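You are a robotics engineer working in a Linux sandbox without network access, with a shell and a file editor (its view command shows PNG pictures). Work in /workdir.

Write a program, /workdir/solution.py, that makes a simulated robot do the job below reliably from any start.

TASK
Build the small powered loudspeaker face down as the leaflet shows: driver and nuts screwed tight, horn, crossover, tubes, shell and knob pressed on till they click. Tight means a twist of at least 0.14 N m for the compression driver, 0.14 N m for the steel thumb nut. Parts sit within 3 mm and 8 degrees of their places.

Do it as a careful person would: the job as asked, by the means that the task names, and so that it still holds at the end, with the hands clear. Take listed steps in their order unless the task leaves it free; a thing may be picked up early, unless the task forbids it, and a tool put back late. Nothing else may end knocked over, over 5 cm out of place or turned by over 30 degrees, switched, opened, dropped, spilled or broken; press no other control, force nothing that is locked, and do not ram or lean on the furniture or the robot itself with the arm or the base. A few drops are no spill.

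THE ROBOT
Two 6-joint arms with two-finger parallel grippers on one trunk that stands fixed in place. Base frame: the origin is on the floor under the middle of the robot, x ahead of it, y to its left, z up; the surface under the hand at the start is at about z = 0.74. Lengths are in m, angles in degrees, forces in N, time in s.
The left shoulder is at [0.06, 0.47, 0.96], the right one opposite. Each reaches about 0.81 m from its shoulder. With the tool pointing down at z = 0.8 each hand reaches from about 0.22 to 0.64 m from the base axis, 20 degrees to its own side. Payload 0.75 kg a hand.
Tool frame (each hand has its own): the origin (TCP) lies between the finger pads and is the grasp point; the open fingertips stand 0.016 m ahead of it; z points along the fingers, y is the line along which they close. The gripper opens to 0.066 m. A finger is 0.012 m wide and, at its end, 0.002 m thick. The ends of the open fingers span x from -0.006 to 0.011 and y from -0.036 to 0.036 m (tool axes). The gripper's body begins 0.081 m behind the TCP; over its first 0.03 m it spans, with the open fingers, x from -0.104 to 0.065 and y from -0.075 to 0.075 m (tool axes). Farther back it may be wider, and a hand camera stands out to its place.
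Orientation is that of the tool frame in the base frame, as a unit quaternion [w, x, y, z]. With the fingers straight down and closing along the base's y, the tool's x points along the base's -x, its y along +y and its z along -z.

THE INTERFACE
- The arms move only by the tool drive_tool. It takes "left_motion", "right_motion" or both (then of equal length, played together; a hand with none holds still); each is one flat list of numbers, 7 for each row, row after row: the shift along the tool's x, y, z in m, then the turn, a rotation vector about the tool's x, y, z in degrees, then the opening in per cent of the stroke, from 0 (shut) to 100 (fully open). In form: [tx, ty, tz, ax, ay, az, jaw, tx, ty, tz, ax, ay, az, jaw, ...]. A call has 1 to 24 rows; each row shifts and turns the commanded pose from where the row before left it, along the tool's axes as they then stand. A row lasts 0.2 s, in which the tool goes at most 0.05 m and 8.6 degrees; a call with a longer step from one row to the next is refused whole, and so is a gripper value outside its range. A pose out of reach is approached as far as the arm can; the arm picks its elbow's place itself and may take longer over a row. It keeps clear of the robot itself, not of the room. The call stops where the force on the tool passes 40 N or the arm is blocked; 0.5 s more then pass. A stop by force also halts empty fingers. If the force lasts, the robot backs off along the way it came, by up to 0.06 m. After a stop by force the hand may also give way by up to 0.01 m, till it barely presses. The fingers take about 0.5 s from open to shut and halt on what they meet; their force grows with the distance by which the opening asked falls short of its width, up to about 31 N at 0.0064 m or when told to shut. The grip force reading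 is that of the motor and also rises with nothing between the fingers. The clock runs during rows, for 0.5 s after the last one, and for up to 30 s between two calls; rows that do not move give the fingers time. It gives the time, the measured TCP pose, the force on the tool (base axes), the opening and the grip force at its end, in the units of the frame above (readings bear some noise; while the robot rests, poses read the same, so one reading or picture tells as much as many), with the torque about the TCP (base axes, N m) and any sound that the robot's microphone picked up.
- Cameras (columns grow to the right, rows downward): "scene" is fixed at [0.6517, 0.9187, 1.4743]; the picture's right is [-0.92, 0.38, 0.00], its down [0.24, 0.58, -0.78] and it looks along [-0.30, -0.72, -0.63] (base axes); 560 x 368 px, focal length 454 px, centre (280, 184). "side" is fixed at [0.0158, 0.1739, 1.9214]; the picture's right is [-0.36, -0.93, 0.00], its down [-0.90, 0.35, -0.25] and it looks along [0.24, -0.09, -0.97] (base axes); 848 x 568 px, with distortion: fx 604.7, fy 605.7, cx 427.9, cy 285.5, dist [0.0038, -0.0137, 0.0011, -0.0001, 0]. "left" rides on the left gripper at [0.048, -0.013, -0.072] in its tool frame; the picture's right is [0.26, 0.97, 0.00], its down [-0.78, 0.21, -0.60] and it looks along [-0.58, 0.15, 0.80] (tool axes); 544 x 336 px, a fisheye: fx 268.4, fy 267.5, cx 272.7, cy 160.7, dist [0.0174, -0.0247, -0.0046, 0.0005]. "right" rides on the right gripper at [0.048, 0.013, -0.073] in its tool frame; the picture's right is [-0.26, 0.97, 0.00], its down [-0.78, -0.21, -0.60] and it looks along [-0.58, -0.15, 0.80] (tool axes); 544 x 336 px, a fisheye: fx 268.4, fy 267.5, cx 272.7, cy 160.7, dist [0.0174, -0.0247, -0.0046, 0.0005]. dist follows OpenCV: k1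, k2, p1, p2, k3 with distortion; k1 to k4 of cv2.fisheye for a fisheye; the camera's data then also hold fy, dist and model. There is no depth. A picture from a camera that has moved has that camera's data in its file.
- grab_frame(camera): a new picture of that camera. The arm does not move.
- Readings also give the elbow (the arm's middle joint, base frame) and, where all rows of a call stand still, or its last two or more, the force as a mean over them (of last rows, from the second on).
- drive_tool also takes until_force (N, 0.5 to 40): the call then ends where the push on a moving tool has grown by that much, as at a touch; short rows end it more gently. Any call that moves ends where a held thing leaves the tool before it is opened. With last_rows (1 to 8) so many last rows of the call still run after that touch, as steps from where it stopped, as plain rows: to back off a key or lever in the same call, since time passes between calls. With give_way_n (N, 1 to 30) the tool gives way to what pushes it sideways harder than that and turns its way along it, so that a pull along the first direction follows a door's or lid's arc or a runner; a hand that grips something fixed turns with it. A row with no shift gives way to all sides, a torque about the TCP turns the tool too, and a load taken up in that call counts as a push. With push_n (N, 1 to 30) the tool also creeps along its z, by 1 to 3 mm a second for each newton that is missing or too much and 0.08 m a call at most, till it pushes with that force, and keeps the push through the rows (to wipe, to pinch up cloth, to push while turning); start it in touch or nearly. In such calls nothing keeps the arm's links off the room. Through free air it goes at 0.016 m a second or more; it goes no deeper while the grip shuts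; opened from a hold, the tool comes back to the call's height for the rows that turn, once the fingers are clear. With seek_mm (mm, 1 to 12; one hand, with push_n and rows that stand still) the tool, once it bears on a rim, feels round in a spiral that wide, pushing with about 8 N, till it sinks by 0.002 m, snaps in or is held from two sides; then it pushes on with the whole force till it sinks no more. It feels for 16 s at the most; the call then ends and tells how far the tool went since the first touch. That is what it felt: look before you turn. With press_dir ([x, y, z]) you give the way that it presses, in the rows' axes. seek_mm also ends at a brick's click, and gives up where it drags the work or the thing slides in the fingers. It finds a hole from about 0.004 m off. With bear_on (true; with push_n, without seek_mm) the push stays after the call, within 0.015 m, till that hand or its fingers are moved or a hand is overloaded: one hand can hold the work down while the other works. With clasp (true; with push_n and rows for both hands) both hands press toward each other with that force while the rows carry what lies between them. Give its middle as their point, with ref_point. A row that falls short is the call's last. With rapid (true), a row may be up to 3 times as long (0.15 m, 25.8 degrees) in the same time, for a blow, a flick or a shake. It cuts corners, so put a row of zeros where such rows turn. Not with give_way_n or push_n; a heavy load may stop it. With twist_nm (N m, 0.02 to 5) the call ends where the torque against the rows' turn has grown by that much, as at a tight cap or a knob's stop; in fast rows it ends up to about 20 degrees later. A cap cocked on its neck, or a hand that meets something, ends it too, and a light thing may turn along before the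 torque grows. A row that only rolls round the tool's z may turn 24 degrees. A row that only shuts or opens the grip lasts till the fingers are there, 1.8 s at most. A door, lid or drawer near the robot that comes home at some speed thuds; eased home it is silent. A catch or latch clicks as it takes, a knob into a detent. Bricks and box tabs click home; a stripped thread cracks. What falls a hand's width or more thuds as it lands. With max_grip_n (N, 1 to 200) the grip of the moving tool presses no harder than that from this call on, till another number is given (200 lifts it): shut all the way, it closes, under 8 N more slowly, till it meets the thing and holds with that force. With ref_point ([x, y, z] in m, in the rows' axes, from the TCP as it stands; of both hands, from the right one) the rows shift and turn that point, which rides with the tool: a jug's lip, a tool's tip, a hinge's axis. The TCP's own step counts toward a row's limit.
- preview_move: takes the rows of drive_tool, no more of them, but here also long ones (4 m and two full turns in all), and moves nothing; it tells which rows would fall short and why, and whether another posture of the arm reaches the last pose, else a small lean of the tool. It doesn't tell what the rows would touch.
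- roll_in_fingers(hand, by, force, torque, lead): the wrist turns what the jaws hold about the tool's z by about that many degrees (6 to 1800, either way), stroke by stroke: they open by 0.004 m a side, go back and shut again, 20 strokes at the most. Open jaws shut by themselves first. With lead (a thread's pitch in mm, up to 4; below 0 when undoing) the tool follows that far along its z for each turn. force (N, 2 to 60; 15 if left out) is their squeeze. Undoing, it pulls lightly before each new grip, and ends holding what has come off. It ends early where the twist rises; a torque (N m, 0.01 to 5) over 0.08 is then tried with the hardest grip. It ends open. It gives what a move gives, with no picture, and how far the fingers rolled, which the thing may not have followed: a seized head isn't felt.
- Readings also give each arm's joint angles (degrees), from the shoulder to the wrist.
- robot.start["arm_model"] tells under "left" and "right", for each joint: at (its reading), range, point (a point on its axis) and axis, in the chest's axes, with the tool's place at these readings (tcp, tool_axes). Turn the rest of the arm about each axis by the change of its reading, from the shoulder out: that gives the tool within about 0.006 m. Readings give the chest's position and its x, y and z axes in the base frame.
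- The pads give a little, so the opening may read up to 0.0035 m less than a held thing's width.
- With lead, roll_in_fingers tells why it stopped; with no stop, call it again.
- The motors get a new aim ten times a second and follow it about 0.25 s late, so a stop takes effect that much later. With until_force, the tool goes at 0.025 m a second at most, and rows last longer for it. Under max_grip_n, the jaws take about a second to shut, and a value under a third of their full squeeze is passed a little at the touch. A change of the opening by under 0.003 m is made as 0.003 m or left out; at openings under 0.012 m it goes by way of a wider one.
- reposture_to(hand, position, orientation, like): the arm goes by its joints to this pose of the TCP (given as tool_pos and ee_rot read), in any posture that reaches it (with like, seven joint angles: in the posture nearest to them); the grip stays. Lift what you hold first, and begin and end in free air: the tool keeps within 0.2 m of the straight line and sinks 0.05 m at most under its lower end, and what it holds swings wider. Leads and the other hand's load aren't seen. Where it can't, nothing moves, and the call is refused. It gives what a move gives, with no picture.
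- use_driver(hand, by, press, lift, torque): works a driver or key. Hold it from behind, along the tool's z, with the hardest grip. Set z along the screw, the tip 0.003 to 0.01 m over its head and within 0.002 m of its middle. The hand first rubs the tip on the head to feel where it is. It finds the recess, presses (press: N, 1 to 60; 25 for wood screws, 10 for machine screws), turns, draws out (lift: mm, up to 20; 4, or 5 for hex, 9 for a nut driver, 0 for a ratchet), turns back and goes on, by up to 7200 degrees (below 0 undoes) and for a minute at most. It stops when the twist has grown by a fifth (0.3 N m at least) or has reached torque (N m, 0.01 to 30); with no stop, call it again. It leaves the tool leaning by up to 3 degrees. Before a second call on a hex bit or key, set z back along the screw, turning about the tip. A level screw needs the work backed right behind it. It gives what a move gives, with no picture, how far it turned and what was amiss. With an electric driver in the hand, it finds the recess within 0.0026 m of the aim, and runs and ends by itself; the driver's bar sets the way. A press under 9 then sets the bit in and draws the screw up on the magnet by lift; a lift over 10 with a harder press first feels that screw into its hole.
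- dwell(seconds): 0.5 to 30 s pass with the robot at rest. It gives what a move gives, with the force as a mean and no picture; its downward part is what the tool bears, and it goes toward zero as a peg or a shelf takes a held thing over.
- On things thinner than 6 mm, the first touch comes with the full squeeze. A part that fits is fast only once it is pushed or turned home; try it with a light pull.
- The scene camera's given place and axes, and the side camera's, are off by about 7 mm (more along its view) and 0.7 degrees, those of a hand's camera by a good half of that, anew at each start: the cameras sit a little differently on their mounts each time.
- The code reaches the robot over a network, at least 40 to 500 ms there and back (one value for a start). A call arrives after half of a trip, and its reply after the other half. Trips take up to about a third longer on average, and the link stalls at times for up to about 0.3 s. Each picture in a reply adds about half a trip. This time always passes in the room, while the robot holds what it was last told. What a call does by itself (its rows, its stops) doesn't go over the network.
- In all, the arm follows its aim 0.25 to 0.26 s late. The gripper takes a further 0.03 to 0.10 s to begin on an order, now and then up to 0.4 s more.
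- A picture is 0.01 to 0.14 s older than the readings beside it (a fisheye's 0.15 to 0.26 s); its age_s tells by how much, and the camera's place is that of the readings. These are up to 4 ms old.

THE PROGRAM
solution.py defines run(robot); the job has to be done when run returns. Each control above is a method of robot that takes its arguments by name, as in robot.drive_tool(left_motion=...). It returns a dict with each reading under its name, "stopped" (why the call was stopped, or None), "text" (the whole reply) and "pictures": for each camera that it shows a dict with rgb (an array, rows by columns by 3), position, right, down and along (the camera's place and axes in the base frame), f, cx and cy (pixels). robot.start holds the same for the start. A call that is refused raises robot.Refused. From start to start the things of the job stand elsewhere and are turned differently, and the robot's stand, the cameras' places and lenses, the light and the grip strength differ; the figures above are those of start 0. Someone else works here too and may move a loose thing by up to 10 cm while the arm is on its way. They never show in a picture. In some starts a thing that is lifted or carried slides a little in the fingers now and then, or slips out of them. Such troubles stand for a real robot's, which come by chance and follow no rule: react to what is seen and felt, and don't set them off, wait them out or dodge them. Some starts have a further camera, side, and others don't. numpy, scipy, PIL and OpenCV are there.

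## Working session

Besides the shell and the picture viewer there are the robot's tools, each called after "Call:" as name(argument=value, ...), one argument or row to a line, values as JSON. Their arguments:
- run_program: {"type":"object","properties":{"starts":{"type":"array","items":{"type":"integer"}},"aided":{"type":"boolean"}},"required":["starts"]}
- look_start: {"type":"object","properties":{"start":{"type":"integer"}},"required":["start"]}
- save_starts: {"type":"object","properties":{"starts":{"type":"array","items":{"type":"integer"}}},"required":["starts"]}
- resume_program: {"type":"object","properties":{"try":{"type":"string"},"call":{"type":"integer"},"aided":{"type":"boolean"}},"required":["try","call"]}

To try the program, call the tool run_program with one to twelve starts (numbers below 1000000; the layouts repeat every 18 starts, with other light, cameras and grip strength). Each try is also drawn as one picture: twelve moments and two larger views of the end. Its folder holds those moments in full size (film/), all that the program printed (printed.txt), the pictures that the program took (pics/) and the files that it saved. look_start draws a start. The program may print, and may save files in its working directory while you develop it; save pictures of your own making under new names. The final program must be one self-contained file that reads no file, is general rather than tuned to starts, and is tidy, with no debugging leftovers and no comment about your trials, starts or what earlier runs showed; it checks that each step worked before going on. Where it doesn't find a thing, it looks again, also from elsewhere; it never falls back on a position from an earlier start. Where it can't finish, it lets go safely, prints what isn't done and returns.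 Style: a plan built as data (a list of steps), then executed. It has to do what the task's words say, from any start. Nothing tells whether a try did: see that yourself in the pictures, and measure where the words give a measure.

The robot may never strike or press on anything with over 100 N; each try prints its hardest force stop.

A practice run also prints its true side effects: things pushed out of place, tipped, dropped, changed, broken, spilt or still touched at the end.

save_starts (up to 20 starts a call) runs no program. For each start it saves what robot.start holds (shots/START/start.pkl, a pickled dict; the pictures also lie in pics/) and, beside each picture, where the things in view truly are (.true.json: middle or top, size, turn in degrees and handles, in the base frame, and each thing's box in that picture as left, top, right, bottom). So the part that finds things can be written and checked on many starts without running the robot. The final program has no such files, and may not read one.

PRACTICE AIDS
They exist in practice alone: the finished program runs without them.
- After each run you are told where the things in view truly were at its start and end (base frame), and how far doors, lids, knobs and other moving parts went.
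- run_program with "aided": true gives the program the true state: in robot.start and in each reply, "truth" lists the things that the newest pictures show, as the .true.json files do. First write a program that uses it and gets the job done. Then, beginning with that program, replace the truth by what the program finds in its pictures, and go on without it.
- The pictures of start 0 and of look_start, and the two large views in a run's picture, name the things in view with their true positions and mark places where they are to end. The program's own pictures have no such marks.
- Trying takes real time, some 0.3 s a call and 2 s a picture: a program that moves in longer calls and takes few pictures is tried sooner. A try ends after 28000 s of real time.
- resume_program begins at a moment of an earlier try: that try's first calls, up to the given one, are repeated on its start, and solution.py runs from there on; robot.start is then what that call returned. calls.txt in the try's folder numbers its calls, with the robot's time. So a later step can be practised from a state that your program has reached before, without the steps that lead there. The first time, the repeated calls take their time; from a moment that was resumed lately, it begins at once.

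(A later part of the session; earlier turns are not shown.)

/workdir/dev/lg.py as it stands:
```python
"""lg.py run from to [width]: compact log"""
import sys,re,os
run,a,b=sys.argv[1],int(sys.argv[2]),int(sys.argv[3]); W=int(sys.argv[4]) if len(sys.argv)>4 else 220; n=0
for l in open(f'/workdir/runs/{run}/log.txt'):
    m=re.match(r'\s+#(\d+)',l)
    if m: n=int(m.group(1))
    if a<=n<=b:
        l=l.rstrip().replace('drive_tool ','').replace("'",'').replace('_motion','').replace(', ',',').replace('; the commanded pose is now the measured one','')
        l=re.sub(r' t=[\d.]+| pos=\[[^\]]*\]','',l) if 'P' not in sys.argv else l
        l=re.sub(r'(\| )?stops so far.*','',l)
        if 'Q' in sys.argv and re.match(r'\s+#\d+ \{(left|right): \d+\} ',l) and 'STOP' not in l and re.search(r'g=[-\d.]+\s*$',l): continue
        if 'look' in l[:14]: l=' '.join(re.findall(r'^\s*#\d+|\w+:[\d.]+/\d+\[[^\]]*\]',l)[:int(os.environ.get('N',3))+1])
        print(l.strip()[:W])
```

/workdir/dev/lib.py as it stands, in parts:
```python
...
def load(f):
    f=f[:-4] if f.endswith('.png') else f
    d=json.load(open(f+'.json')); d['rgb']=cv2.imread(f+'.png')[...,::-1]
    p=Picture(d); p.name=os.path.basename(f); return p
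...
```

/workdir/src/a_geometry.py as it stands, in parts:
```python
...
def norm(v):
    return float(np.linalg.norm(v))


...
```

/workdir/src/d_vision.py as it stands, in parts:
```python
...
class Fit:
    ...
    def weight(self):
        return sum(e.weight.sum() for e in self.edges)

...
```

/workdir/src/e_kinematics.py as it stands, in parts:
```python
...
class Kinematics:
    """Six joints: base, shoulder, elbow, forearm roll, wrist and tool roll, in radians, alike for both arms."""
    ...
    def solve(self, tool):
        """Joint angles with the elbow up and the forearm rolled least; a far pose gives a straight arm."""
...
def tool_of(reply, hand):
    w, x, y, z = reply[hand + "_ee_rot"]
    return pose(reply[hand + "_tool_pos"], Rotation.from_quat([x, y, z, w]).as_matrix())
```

```bash
cd /workdir; N=2 python3 dev/lg.py 021_start22 170 225 200 P | cut -c1-200; python3 - <<'E'
import pickle
f=open('/workdir/runs/021_start22/calls.pkl','rb')
while True:
    try: c=pickle.load(f)
    except EOFError: break
    if c[0] in (186,188,190,193,195,197,199,203,207) and c[1]!='grab_frame': print(c[0],c[3]['right_joint angles'],c[3]['right_elbow'],c[3]['left_tool_pos'])
print(pickle.load(open('/workdir/runs/021_start22/start.pkl','rb'))['arm_model']['right']['range'])
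E
```

```text
#170 t=353.2 {right: 5} pos=[0.345,0.1679,0.8234] F=[-1.8,-2.8,-2.7] M=[-0.15,0.17,0.18] w=0.0528 g=32.7
entered? [-2.5 -2.6 17.4 -0.8  0.6  0.3]
#171 t=355.2 {right: 6} pos=[0.3447,0.1658,0.8256] F=[1.6,4.7,-7.9] M=[0.02,-0.02,-0.01] w=0.0528 g=33.0
#172 woof:0.84/596[-2,-0,-1,0d tilt 0/1] baff:0.77/329[-1,-1,-0,1d]
#173 t=357.5 {right: 4} pos=[0.3415,0.1635,0.8237] F=[5.0,7.5,-8.7] M=[0.0,-0.1,0.03] w=0.0528 g=32.9
#174 woof:0.86/594[-1,-0,-1,-0d tilt 1/1] baff:0.76/355[-1,-0,-0,1d]
#175 t=359.7 {right: 4} pos=[0.3431,0.1666,0.8289] F=[3.3,6.6,-6.2] M=[-0.06,-0.04,-0.02] w=0.0528 g=32.9
#176 woof:0.83/594[-1,0,-1,-0d tilt 0/0] baff:0.75/204[-1,-1,-0,1d]
aligned? [ 0.7 -1.2 22.9 -0.1  0.2  0. ]
#177 t=361.7 {right: 3} pos=[0.3455,0.167,0.837] F=[2.8,6.1,-8.1] M=[-0.05,0.03,-0.02] w=0.0528 g=33.3
#178 woof:0.83/596[-2,-0,-1,1d tilt 0/0] baff:0.78/214[-1,-1,-0,1d]
#179 t=364.1 {right: 5} pos=[0.3445,0.1656,0.8304] F=[0.9,1.3,-4.9] M=[-0.05,0.04,0.01] w=0.0528 g=32.8
#180 woof:0.83/594[-1,-1,-1,1d tilt 0/0] baff:0.74/209[-1,-1,-0,1d]
aligned? [-0.5  0.  24.4 -0.4  0.2  0.1]
#181 t=367.2 {right: 8} pos=[0.3447,0.1684,0.8261] F=[-3.2,-5.2,-3.7] M=[0.0,-0.01,0.0] w=0.0528 g=32.5
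#182 t=369.0 {right: 5} pos=[0.3453,0.1689,0.8253] F=[-1.1,-1.3,-3.6] M=[-0.06,0.02,0.01] w=0.0528 g=32.7
#183 woof:0.83/594[-1,-0,-1,-0d tilt 1/1] baff:0.69/274[-1,-1,-0,1d]
#184 t=371.6 {right: 5} pos=[0.3448,0.1684,0.8243] F=[-2.2,-4.1,-3.5] M=[-0.09,0.02,-0.02] w=0.0528 g=32.8
entered? [-2.1 -2.6 18.2 -0.4  0.8  0.1]
#185 t=373.6 {right: 6} pos=[0.3433,0.1657,0.8231] F=[2.1,4.1,-9.7] M=[0.04,-0.06,-0.06] w=0.0528 g=32.8
#186 woof:0.85/594[-2,-1,-1,1d tilt 0/0] baff:0.77/317[-1,-1,-0,1d]
#187 t=376.1 {right: 4} pos=[0.3436,0.1635,0.8242] F=[3.2,6.1,-10.5] M=[0.07,0.0,-0.01] w=0.0528 g=32.8
#188 woof:0.85/596[-2,-0,-1,0d tilt 1/1] baff:0.76/352[-1,-1,-0,-0d]
#189 t=378.2 {right: 3} pos=[0.3434,0.1648,0.8219] F=[7.5,13.5,-9.9] M=[-0.02,0.07,0.11] w=0.0528 g=32.6
#190 woof:0.84/594[-2,-0,-0,0d tilt 0/0] baff:0.77/320[-1,-1,-0,-0d]
aligned? [ 0.9  0.6 15.8  0.1 -0.2 -0.1]
#191 t=380.5 {right: 4} pos=[0.3428,0.1638,0.8239] F=[4.8,9.5,-11.2] M=[0.02,-0.03,-0.01] w=0.0528 g=32.6
#192 woof:0.84/596[-1,-0,-1,-0d tilt 1/1] baff:0.74/336[-1,0,-0,-0d]
#193 t=382.5 {right: 3} pos=[0.3435,0.1647,0.8256] F=[6.6,14.7,-10.7] M=[-0.05,0.04,0.05] w=0.0528 g=32.8
#194 woof:0.85/598[-2,1,-1,0d tilt 0/0] baff:0.75/340[-1,0,-0,-0d]
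aligned? [ 1.   0.5 19.8  0.1 -0.4 -0.4]
#195 t=384.6 {right: 4} pos=[0.3431,0.1642,0.8266] F=[-0.3,0.2,-4.0] M=[0.03,-0.03,-0.02] w=0.0528 g=33.2 STOP stopped in row 3 (right hand): the arm was blocked
TROUBLE woofer the arm was stopped: stopped in row 3 (right hand): the arm was blocked
release
#196 t=385.6 {right: 1} pos=[0.3455,0.1662,0.8283] F=[2.8,6.3,-5.5] M=[-0.02,0.03,0.05] w=0.0528 g=32.6
#197 t=387.4 {right: 5} pos=[0.3416,0.1607,0.8341] F=[3.9,7.6,-10.3] M=[0.06,-0.01,0.02] w=0.0528 g=33.1
#198 woof:0.84/597[-1,-0,-1,0d tilt 3/3] baff:0.80/299[-1,0,-0,-0d]
lay right (655.0,-180.0,740.0) yaw 165.0 tilt 0.0
#199 t=389.9 {right: 24} pos=[0.3381,0.151,0.8233] F=[-0.8,-0.9,-3.9] M=[-0.08,0.06,0.01] w=0.0528 g=33.0 STOP stopped in row 3 (right hand): the arm was blocked
TROUBLE woofer the arm was stopped: stopped in row 3 (right hand): the arm was blocked
release
#200 t=391.0 {right: 1} pos=[0.339,0.1547,0.8271] F=[0.0,0.2,-7.3] M=[-0.03,-0.04,-0.04] w=0.0528 g=32.9
#201 t=392.8 {right: 5} pos=[0.3375,0.1484,0.8296] F=[5.2,9.9,-10.9] M=[0.06,-0.01,0.04] w=0.0528 g=32.9
#202 woof:0.85/598[-2,0,-1,-0d tilt 7/7] baff:0.77/347[-1,0,-0,-0d]
lay right (655.0,-180.0,740.0) yaw 165.0 tilt 0.0
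#203 t=395.3 {right: 24} pos=[0.3316,0.1356,0.8147] F=[-2.0,-4.7,-2.9] M=[-0.11,0.0,-0.01] w=0.0528 g=32.2 STOP stopped in row 3 (right hand): the arm was blocked
TROUBLE woofer the arm was stopped: stopped in row 3 (right hand): the arm was blocked
release
#204 t=396.3 {right: 1} pos=[0.3329,0.1386,0.8176] F=[0.4,2.6,-7.2] M=[-0.03,-0.01,-0.01] w=0.0528 g=32.3
#205 t=398.1 {right: 5} pos=[0.3345,0.1407,0.8629] F=[-0.1,-0.1,-7.4] M=[0.02,-0.05,0.01] w=0.0528 g=32.6
#206 woof:0.81/630[-1,-0,-0,0d tilt 4/4] baff:0.80/351[-1,0,-0,-0d]
lay right (625.0,-180.0,740.0) yaw 165.0 tilt 0.0
#207 t=404.9 {right: 24} pos=[0.6233,-0.1804,0.9851] F=[3.1,1.6,-4.5] M=[-0.03,0.03,-0.03] w=0.0528 g=32.6
#208 t=407.3 {right: 8} pos=[0.6191,-0.1801,0.8134] F=[-0.7,0.4,-4.3] M=[-0.06,0.06,0.03] w=0.0528 g=32.8
#209 woof:0.83/630[0,-0,1,0d tilt 0/1] baff:0.78/286[-1,0,-0,-0d]
#210 t=409.8 {right: 5} pos=[0.6174,-0.1743,0.7926] F=[-3.6,-2.1,-3.6] M=[-0.04,0.04,0.02] w=0.0528 g=32.2
#211 t=411.4 {right: 4,push_n: 2,press_dir: [-0.55,-0.07,0.83]} pos=[0.6188,-0.1734,0.7876] F=[-4.3,-2.0,-1.9] M=[0.0,0.23,0.04] w=0.0528 g=32.4
let_go: held vs anchor [ 0.   0.  -0.1 -0.4  0.2  0.2]
#212 t=412.7 {right: 1,max_grip_n: 200} pos=[0.6216,-0.1713,0.7897] F=[-2.7,-0.9,0.7] M=[-0.04,0.02,0.0] w=0.0657 g=0.1
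#213 t=414.7 {right: 6} pos=[0.6043,-0.1888,0.8309] F=[2.8,1.4,-0.7] M=[-0.03,-0.05,-0.01] w=0.0657 g=0.0
#214 woof:0.86/434[-0,-0,-0,0d] baff:0.80/304[-1,0,-0,-0d]
#215 t=417.1 {right: 5} pos=[0.5914,-0.2006,0.8553] F=[2.5,1.7,-2.1] M=[-0.03,-0.02,-0.01] w=0.0657 g=0.1
#216 t=419.0 {right: 5} pos=[0.5918,-0.2007,0.9173] F=[0.2,0.0,-1.2] M=[0.04,-0.04,0.02] w=0.0657 g=0.1
take_stock _
#217 t=424.7 {right: 24} pos=[0.5271,-0.1872,0.9085] F=[-1.8,-1.3,-0.6] M=[0.01,0.07,-0.04] w=0.0657 g=0.1
#218 t=426.3 {right: 4} pos=[0.5352,-0.1806,0.9117] F=[-2.6,-1.8,0.2] M=[-0.05,0.07,-0.04] w=0.0657 g=0.0
#219 ampl:0.81/226[-1,-2,1,-0d] woof:0.82/263[-1,-0,-0,0d]
#220 t=430.3 {right: 13} pos=[0.5728,-0.2356,0.8743] F=[-4.5,-1.4,-0.6] M=[0.0,-0.03,-0.03] w=0.0657 g=0.1
#221 ampl:0.58/43[-1,-2,1,-0d] baff:0.77/144[-1,0,-0,-0d]
#222 t=435.6 {right: 19} pos=[0.556,-0.1511,0.8529] F=[-3.4,-3.3,-0.6] M=[0.0,0.0,0.04] w=0.0657 g=0.0
#223 woof:0.87/378[-1,-0,-0,0d] ampl:0.81/198[-1,-2,1,-0d]
fit woofer
carry Leg(right woofer tilt 40 from (625.4,-176.5,739.9) yaw 165.1 tilt 0.0 to (348.8,165.4,760.0) yaw 19.6 tilt 0.0 cost 7.5 last=True)
#224 t=440.5 {right: 14} pos=[0.5811,-0.1903,0.8452] F=[3.8,1.3,-1.9] M=[-0.03,0.05,-0.02] w=0.0657 g=0.0
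#225 ampl:0.81/68[-1,-1,1,-0d] woof:0.87/396[-1,-1,-0,0d]
193 [63.7, 58.0, 0.0, 48.8, 13.2, 36.0, 154.9] [0.1869, -0.2139, 1.0691] [0.3321, 0.4403, 1.041]
195 [63.7, 58.0, 0.0, 48.4, 13.1, 36.9, 154.3] [0.1869, -0.2139, 1.0691] [0.3321, 0.4403, 1.041]
197 [63.7, 57.7, 0.0, 46.7, 11.8, 40.9, 155.9] [0.1859, -0.2143, 1.0701] [0.3321, 0.4403, 1.041]
199 [63.7, 57.5, 0.0, 48.0, 11.0, 42.6, 157.0] [0.1859, -0.2141, 1.071] [0.3321, 0.4403, 1.041]
203 [63.7, 57.2, 0.0, 48.6, 9.8, 47.5, 158.9] [0.1861, -0.215, 1.073] [0.3321, 0.4403, 1.041]
207 [25.0, 36.8, 0.0, 55.4, 8.6, 55.9, 157.8] [0.2661, -0.3741, 1.164] [0.3321, 0.4403, 1.0411]
[[-175.0, 175.0], [-104.0, 70.0], [0.0, 0.0], [2.0, 178.0], [-175.0, 175.0], [-105.0, 126.0], [-175.0, 175.0]]
```

```bash
cd /workdir/dev; cat > tq.py <<'E'
"""shoulder torque (model) and z progress for loaded moves"""
from harness import *
def calls(run):
    f=open(f'/workdir/runs/{run}/calls.pkl','rb')
    while True:
        try: yield pickle.load(f)
        except EOFError: return
if __name__=='__main__':
  for run in sorted(os.path.basename(r) for r in glob.glob('/workdir/runs/'+sys.argv[1])):
    st=pickle.load(open(f'/workdir/runs/{run}/start.pkl','rb')); K={h:Kinematics(st['arm_model'][h],np.array(st['chest position'])) for h in('left','right')}
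    last={}; out=[]
    for c in calls(run):
        if c[1]=='grab_frame': continue
        h='left' if 'left_motion' in c[2] else 'right'; load=c[4][h=='right'][0]; q=K[h].solve(tool_of(c[3],h)); t=K[h].weight(q,load)
        if h in last and load>.2 and t[1]>9.5:
            dq=np.degrees(q[1]-last[h][1]); F=np.array(c[3][h+'_wrist_force'])
            out.append(f"#{c[0]} {load} t{t[1]:.1f} dq{dq:.1f} F{norm(F+(0,0,9.81*load)):.0f}{'B' if c[3]['stopped'] else ''}")
        last[h]=q
    print(run,' | '.join(out))
E
python3 tq.py '021*' | cut -c1-2200
```

```text
021_start19 #118 0.55 t9.7 dq-3.1 F2 | #120 0.55 t12.1 dq17.1 F6 | #122 0.55 t12.1 dq0.7 F2 | #124 0.55 t12.2 dq1.8 F5 | #126 0.55 t12.1 dq-1.6 F6 | #128 0.55 t12.1 dq0.9 F2 | #130 0.55 t12.2 dq-0.5 F2 | #132 0.55 t12.1 dq0.1 F1 | #134 0.55 t12.1 dq-1.1 F2 | #136 0.55 t12.1 dq1.3 F6 | #138 0.55 t12.2 dq1.3 F2 | #139 0.55 t12.2 dq0.0 F2 | #141 0.55 t12.2 dq0.1 F2 | #142 0.55 t12.2 dq0.3 F2 | #143 0.55 t12.2 dq-0.0 F5 | #144 0.55 t12.2 dq0.0 F4 | #819 0.4 t9.8 dq17.9 F0 | #821 0.4 t9.8 dq0.6 F1 | #823 0.4 t9.8 dq0.9 F2 | #825 0.4 t9.8 dq-0.6 F3 | #827 0.4 t9.9 dq0.7 F1 | #829 0.4 t9.8 dq-1.3 F6 | #831 0.4 t9.8 dq1.0 F1 | #833 0.4 t9.8 dq-0.4 F3 | #835 0.4 t9.8 dq0.4 F1 | #837 0.4 t9.9 dq0.8 F5 | #838 0.4 t9.9 dq0.1 F9 | #840 0.4 t9.9 dq0.0 F7 | #841 0.4 t9.8 dq-0.3 F5 | #842 0.4 t9.8 dq-0.4 F5 | #843 0.4 t9.8 dq-0.0 F3 | #873 0.25 t10.0 dq11.1 F6 | #875 0.25 t10.0 dq0.5 F2 | #877 0.25 t10.1 dq1.1 F2 | #879 0.25 t10.1 dq-0.9 F3 | #881 0.25 t10.1 dq1.1 F3 | #883 0.25 t10.1 dq-1.1 F2 | #885 0.25 t10.1 dq0.5 F1 | #887 0.25 t10.1 dq1.3 F4 | #888 0.25 t10.1 dq0.3 F2 | #890 0.25 t10.1 dq0.2 F6 | #891 0.25 t10.1 dq-0.6 F2 | #892 0.25 t10.1 dq-0.5 F2 | #893 0.25 t10.1 dq-0.1 F2
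021_start20 #160 0.55 t10.8 dq-2.3 F2 | #162 0.55 t12.5 dq12.8 F5 | #164 0.55 t12.5 dq0.7 F1 | #166 0.55 t12.6 dq0.8 F6 | #168 0.55 t12.5 dq-0.8 F2 | #170 0.55 t12.5 dq1.1 F3 | #172 0.55 t12.6 dq-0.7 F2 | #174 0.55 t12.5 dq0.5 F3 | #176 0.55 t12.6 dq1.2 F5 | #177 0.55 t12.6 dq0.2 F3 | #179 0.55 t12.6 dq0.1 F3 | #180 0.55 t12.6 dq0.0 F3 | #181 0.55 t12.5 dq-0.1 F10 | #182 0.55 t12.5 dq0.1 F6 | #645 0.4 t10.0 dq8.7 F0 | #646 0.4 t10.0 dq0.1 F1 | #648 0.4 t10.1 dq1.0 F2 | #650 0.4 t10.1 dq0.8 F1 | #652 0.4 t10.1 dq0.8 F4 | #653 0.4 t10.1 dq-0.0 F7 | #655 0.4 t10.1 dq-0.0 F7 | #656 0.4 t10.2 dq0.4 F6 | #657 0.4 t10.2 dq-0.0 F8 | #658 0.4 t10.2 dq0.0 F5 | #703 0.25 t10.5 dq14.1 F6 | #705 0.25 t10.5 dq-0.7 F6 | #707 0.25 t10.5 dq1.0 F2 | #709 0.25 t10.5 dq0.1 F1 | #710 0.25 t10.5 dq0.3 F5 | #712 0.25 t10.5 dq0.0 F5 | #713 0.25 t10.5 dq-0.3 F6 | #714 0.25 t10.5 dq0.1 F2 | #715 0.25 t10.5 dq0.1 F2
021_start21 #101 0.55 t10.9 dq-1.9 F1 | #103 0.55 t12.5 dq13.5 F7 | #105 0.55 t12.6 dq1.2 F1 | #107 0.55 t12.6 dq1.3 F3 | #109 0.55 t12.6 dq-1.3 F1 | #111 0.55 t12.6 dq0.7 F2 | #113 0.55 t12.6 dq-0.9 F4 | #115 0.55 t12.6 dq1.2 F3 | #117 0.55 t12.6 dq1.0 F6 | #118 0.55 t12.6 dq0.2 F5 | #120 0.55 t12.7 dq0.2 F5 | #121 0.55 t12.6 dq-0.0 F11 | #122 0.55 t12.6 dq-0.1 F9 | #123 0.55 t12.6 dq0.0 F7
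021_start22 #133 0.55 t11.1 dq-3.1 F4 | #135 0.55 t12.9 dq11.6 F6 | #137 0.55 t12.9 dq1.2 F2 | #139 0.55 t12.9 dq1.0 F4 | #141 0.55 t12.9 dq-0.1 F11 | #143 0.55 t12.9 dq-0.0 F3 | #145 0.55 t12.9 dq-0.0 F2 | #146 0.55 t12.9 dq0.1 F8 | #148 0.55 t12.9 dq-0.1 F2 | #149 0.55 t12.9 dq-0.1 F3 | #151 0.55 t12.9 dq-0.1 F5 | #153 0.55 t13.0 dq-0.0 F5 | #155 0.55 t12.9 dq-0.4 F10 | #157 0.55 t13.0 dq0.2 F3 | #159 0.55 t12.9 dq-0.1 F9 | #161 0.55 t12.9 dq0.3 F6 | #163 0.55 t12.9 dq0.1 F5 | #165 0.55 t12.9 dq-0.0 F2 | #167 0.55 t13.0 dq0.8 F6 | #168 0.55 t13.0 dq0.2 F9 | #170 0.55 t13.0 dq0.2 F4 | #171 0.55 t13.0 dq-0.3 F6 | #173 0.55 t12.9 dq-0.1 F10 | #175 0.55 t13.0 dq-0.4 F7 | #177 0.55 t13.0 dq-0.2 F7 | #179 0.55 t13.0 dq-0.1 F2 | #181 0.55 t13.0 dq0.8 F6 | #182 0.55 t13.0 dq0.1 F2 | #184 0.55 t13.0 dq0.1 F5 | #185 0.55 t13.0 dq-0.1 F6 | #187 0.55 t13.0 dq-0.1 F9 | #189 0.55 t13.0 dq0.0 F16 | #191 0.55 t12.9 dq-0.1 F12 | #193 0.55 t13.0 dq-0.1 F17 | #195 0.55 t13.0 dq0.1 F1B | #196 0.55 t13.0 dq-0.1 F7 | #197 0.55 t12.9 dq-0.2 F10 | #199 0.55 t12.8 dq-0.1 F2B | #200 0.55 t12.9 dq0.1 F2 | #201 0.55 t12.8 dq-0.4 F12 | #203 0.55 t12.7 dq-0.2 F6B | #204 0.55 t12.7 dq0.0 F3 | #205 0.55 t12.7 dq-3.3 F2 | #207 0.55 t11.6 dq-16.9 F4 | #208 0.55 t11.8 dq9.9 F1 | #210 0.55 t11.8 dq2.4 F5 | #211 0.55 t11.9 dq0.7 F6 | #230 0.55 t11.6 dq-2.7 F4 | #232 0.55 t12.4 dq-0.6 F8 | #233 0.55 t13.0 dq11.7 F7 | #235 0.55 t13.0 dq0.7 F2 | #237 0.55 t13.0 dq0.5 F2 | #239 0.55 t13.0 dq1.2 F6 | #240 0.55 t13.0 dq0.2 F6 | #242 0.55 t13.0 dq0.1 F2 | #243 0.55 t13.0 dq0.2 F6 | #244 0.55 t13.0 dq0.0 F10 | #245 0.55 t13.0 dq0.0 F3 | #856 0.4 t9.8 dq13.3 F2 | #858 0.4 t9.7 dq-0.1 F6 | #860 0.4 t9.8 dq0.6 F1 | #862 0.4 t9.8 dq0.6 F5 | #863 0.4 t9.8 dq0.1 F6 | #865 0.4 t9.8 dq-0.1 F6 | #866 0.4 t9.7 dq-0.6 F6 |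 #867 0.4 t9.7 dq-0.1 F6 | #868 0.4 t9.7 dq-0.0 F4 | #911 0.25 t10.6 dq18.4 F1 | #913 0.25 t10.5 dq0.6 F1 | #915 0.25 t10.7 dq2.1 F6 | #917 0.25 t10.7 dq0.1 F6 | #919 0.25 t10.7 dq0.1 F2 | #921 0.25 t10.7 dq0.1 F5 | #923 0.25 t10.7 dq0.8 F2 | #925 0.25 t10.7 dq-0.3 F6 | #926 0.25 t10.7 dq-0.2 F3 | #928 0.25 t10.7 dq0.0 F2 | #929 0.25 t10.7 dq0.7 F13 | #930 0.25 t10.7 dq0.0 F7 | #931 0.25 t10.7 dq0
021_start24 #73 0.55 t11.8 dq-2.3 F2 | #171 0.55 t11.8 dq24.3 F5 | #173 0.55 t11.8 dq1.1 F1 | #175 0.55 t11.8 dq-0.1 F3 | #177 0.55 t11.8 dq0.9 F4 | #178 0.55 t11.8 dq-0.0 F2 | #180 0.55 t11.8 dq0.1 F3 | #181 0.55 t11.9 dq0.9 F8 | #182 0.55 t11.9 dq0.0 F3 | #183 0.55 t11.9 dq0.2 F6 | #723 0.4 t10.4 dq29.6 F6 | #724 0.4 t10.7 dq4.7 F1 | #726 0.4 t10.7 dq1.2 F2 | #728 0.4 t10.7 dq0.7 F1 | #730 0.4 t10.7 dq-0.4 F3 | #732 0.4 t10.7 dq0.5 F0 | #734 0.4 t10.7 dq0.2 F4 | #735 0.4 t10.7 dq0.1 F9 | #737 0.4 t10.7 dq-0.1 F4 | #738 0.4 t10.7 dq-0.2 F8 | #739 0.4 t10.7 dq-0.1 F7 | #740 0.4 t10.7 dq-0.1 F3 | #764 0.25 t9.8 dq-2.7 F1 | #785 0.25 t9.8 dq6.4 F6 | #787 0.25 t9.8 dq0.5 F1 | #789 0.25 t9.8 dq0.4 F2 | #791 0.25 t9.8 dq-0.4 F2 | #793 0.25 t9.8 dq0.7 F2 | #795 0.25 t9.8 dq0.1 F3 | #796 0.25 t9.8 dq-0.1 F3 | #798 0.25 t9.8 dq0.0 F3 | #799 0.25 t9.8 dq0.3 F4 | #800 0.25 t9.8 dq0.3 F6 | #801 0.25 t9.8 dq0.0 F4
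021_start25 #75 0.55 t12.2 dq-2.5 F1 | #222 0.55 t12.4 dq18.9 F6 | #224 0.55 t12.4 dq0.9 F1 | #226 0.55 t12.4 dq0.9 F2 | #228 0.55 t12.4 dq0.7 F1 | #229 0.55 t12.4 dq0.1 F2 | #231 0.55 t12.4 dq0.1 F2 | #232 0.55 t12.5 dq0.8 F5 | #233 0.55 t12.5 dq0.2 F4 | #234 0.55 t12.5 dq0.0 F3 | #743 0.25 t9.7 dq-2.9 F2 | #761 0.25 t10.3 dq24.1 F6 | #763 0.25 t10.4 dq2.3 F6 | #765 0.25 t10.4 dq-0.7 F6 | #767 0.25 t10.4 dq-0.2 F1 | #769 0.25 t10.4 dq0.6 F2 | #771 0.25 t10.4 dq0.4 F2 | #772 0.25 t10.4 dq0.2 F2 | #774 0.25 t10.4 dq0.0 F4 | #775 0.25 t10.4 dq0.2 F4 | #776 0.25 t10.4 dq0.1 F6 | #777 0.25 t10.4 dq0.2 F8
```

```bash
cd /workdir; for r in 014_start3 015_start10 021_start24 019_start19 019_start20 019_start21 021_start19 021_start20 021_start21 021_start22 021_start25; do echo == $r; grep -B2 "held thing left" runs/$r/log.txt | grep -v -E "twist_nm|look|^--|max_grip" | cut -c1-180 | tail -4; done; grep -n -A12 "TROUBLE rear" runs/021_start24/log.txt | cut -c1-200; grep -n -B10 "TROUBLE rear" runs/021_start24/log.txt | cut -c1-200
```

```text
== 014_start3
  #352 t=584.0 drive_tool {'right_motion': 11} pos=[0.4467, -0.1673, 0.8566] F=[-1.9, -2.6, -0.5] M=[0.01, -0.02, 0.05] w=0.0 g=24.4 STOP stopped in row 4 (right hand): the held th
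  File "/workdir/src/l_worker.py", line 56, in go
    raise Trouble(f"the arm was stopped: {reply['stopped']}")
lib.Trouble: the arm was stopped: stopped in row 4 (right hand): the held thing left the tool; the commanded pose is now the measured one
== 015_start10
  #77 t=148.5 drive_tool {'right_motion': 5} pos=[0.4905, -0.1514, 0.8265] F=[3.0, 1.6, -1.7] M=[-0.02, -0.02, 0.06] w=0.0 g=17.0 STOP stopped in row 5 (right hand): the held thing
  File "/workdir/src/l_worker.py", line 56, in go
    raise Trouble(f"the arm was stopped: {reply['stopped']}")
lib.Trouble: the arm was stopped: stopped in row 5 (right hand): the held thing left the tool; the commanded pose is now the measured one
== 021_start24
seat left rear shell (0.0,0.0,20.0) yaw 0.0 tilt 0.0
  #705 t=1334.5 drive_tool {'left_motion': 24} pos=[0.4241, 0.526, 0.9491] F=[-0.4, -0.5, -0.8] M=[-0.01, 0.0, 0.04] w=0.0 g=23.8 STOP stopped in row 5 (left hand): the held thing 
== 019_start19
== 019_start20
== 019_start21
== 021_start19
== 021_start20
  #1040 t=1984.0 drive_tool {'right_motion': 2} pos=[0.3668, -0.011, 0.8832] F=[0.3, 1.5, 0.0] M=[-0.05, 0.0, 0.05] w=0.029 g=0.1  
== 021_start21
== 021_start22
== 021_start25
921:TROUBLE rear shell the shell slipped out of the fingers
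922-release 
923-take_stock _
924-  #706 t=1336.0 drive_tool {'left_motion': 1} pos=[0.4243, 0.5264, 0.9508] F=[0.3, 0.2, -2.2] M=[-0.02, 0.05, 0.05] w=0.066 g=0.0  
925-  #707 t=1339.2 drive_tool {'left_motion': 12} pos=[0.4762, 0.4659, 0.9366] F=[-3.6, -0.4, -0.8] M=[0.01, -0.02, 0.07] w=0.066 g=0.1  
926-  #708 look left 0.0s 
927-  #709 t=1342.4 drive_tool {'left_motion': 9} pos=[0.4239, 0.493, 0.8811] F=[3.0, -0.5, -0.4] M=[0.0, 0.02, 0.0] w=0.066 g=0.1  
928-  #710 look left 0.0s 
929-  #711 t=1346.7 drive_tool {'left_motion': 15} pos=[0.5229, 0.5066, 0.8648] F=[-4.6, -0.3, -0.4] M=[0.01, -0.04, -0.03] w=0.066 g=0.0  
930-  #712 look left 0.0s 
931-  candidate shell 0.48 0.74 (470.4,508.3,740.0) yaw 70.0 tilt 0.0
932-  candidate shell 0.45 0.72 (470.3,508.3,740.0) yaw -110.0 tilt 0.0
933-found shell (470.4,508.3,740.0) yaw 70.0 tilt 0.0
911-  #697 t=1323.6 drive_tool {'left_motion': 14} pos=[0.4147, 0.5225, 0.8928] F=[-0.1, 0.5, 0.6] M=[-0.01, 0.03, -0.02] w=0.0635 g=0.1  
912-  #698 look left 0.1s shel:0.76/414[-2,4,0,-0d]
913-  #699 t=1325.9 drive_tool {'left_motion': 5} pos=[0.4225, 0.533, 0.8583] F=[0.3, 0.3, 0.2] M=[-0.02, 0.04, -0.01] w=0.0635 g=0.1  
914-  #700 look left 0.1s shel:0.59/470[-2,4,0,-0d]
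915-  #701 t=1328.6 drive_tool {'left_motion': 7} pos=[0.4232, 0.5391, 0.8275] F=[0.2, -0.8, 1.1] M=[-0.04, 0.01, 0.0] w=0.0635 g=0.1  
916-  #702 t=1330.2 drive_tool {'left_motion': 1, 'max_grip_n': 200} pos=[0.4227, 0.54, 0.8271] F=[1.2, -0.7, 7.1] M=[0.1, 0.6, 0.18] w=0.043 g=29.8  
917-  #703 t=1332.1 drive_tool {'left_motion': 5} pos=[0.417, 0.5402, 0.8514] F=[-0.1, -0.7, -7.9] M=[0.16, 0.35, 0.01] w=0.043 g=30.1  
918-  #704 look left 0.2s shel:0.81/376[-1,4,1,-0d tilt 1/1]
919-seat left rear shell (0.0,0.0,20.0) yaw 0.0 tilt 0.0
920-  #705 t=1334.5 drive_tool {'left_motion': 24} pos=[0.4241, 0.526, 0.9491] F=[-0.4, -0.5, -0.8] M=[-0.01, 0.0, 0.04] w=0.0 g=23.8 STOP stopped in row 5 (left hand): the held thing left the tool; t
921:TROUBLE rear shell the shell slipped out of the fingers
```

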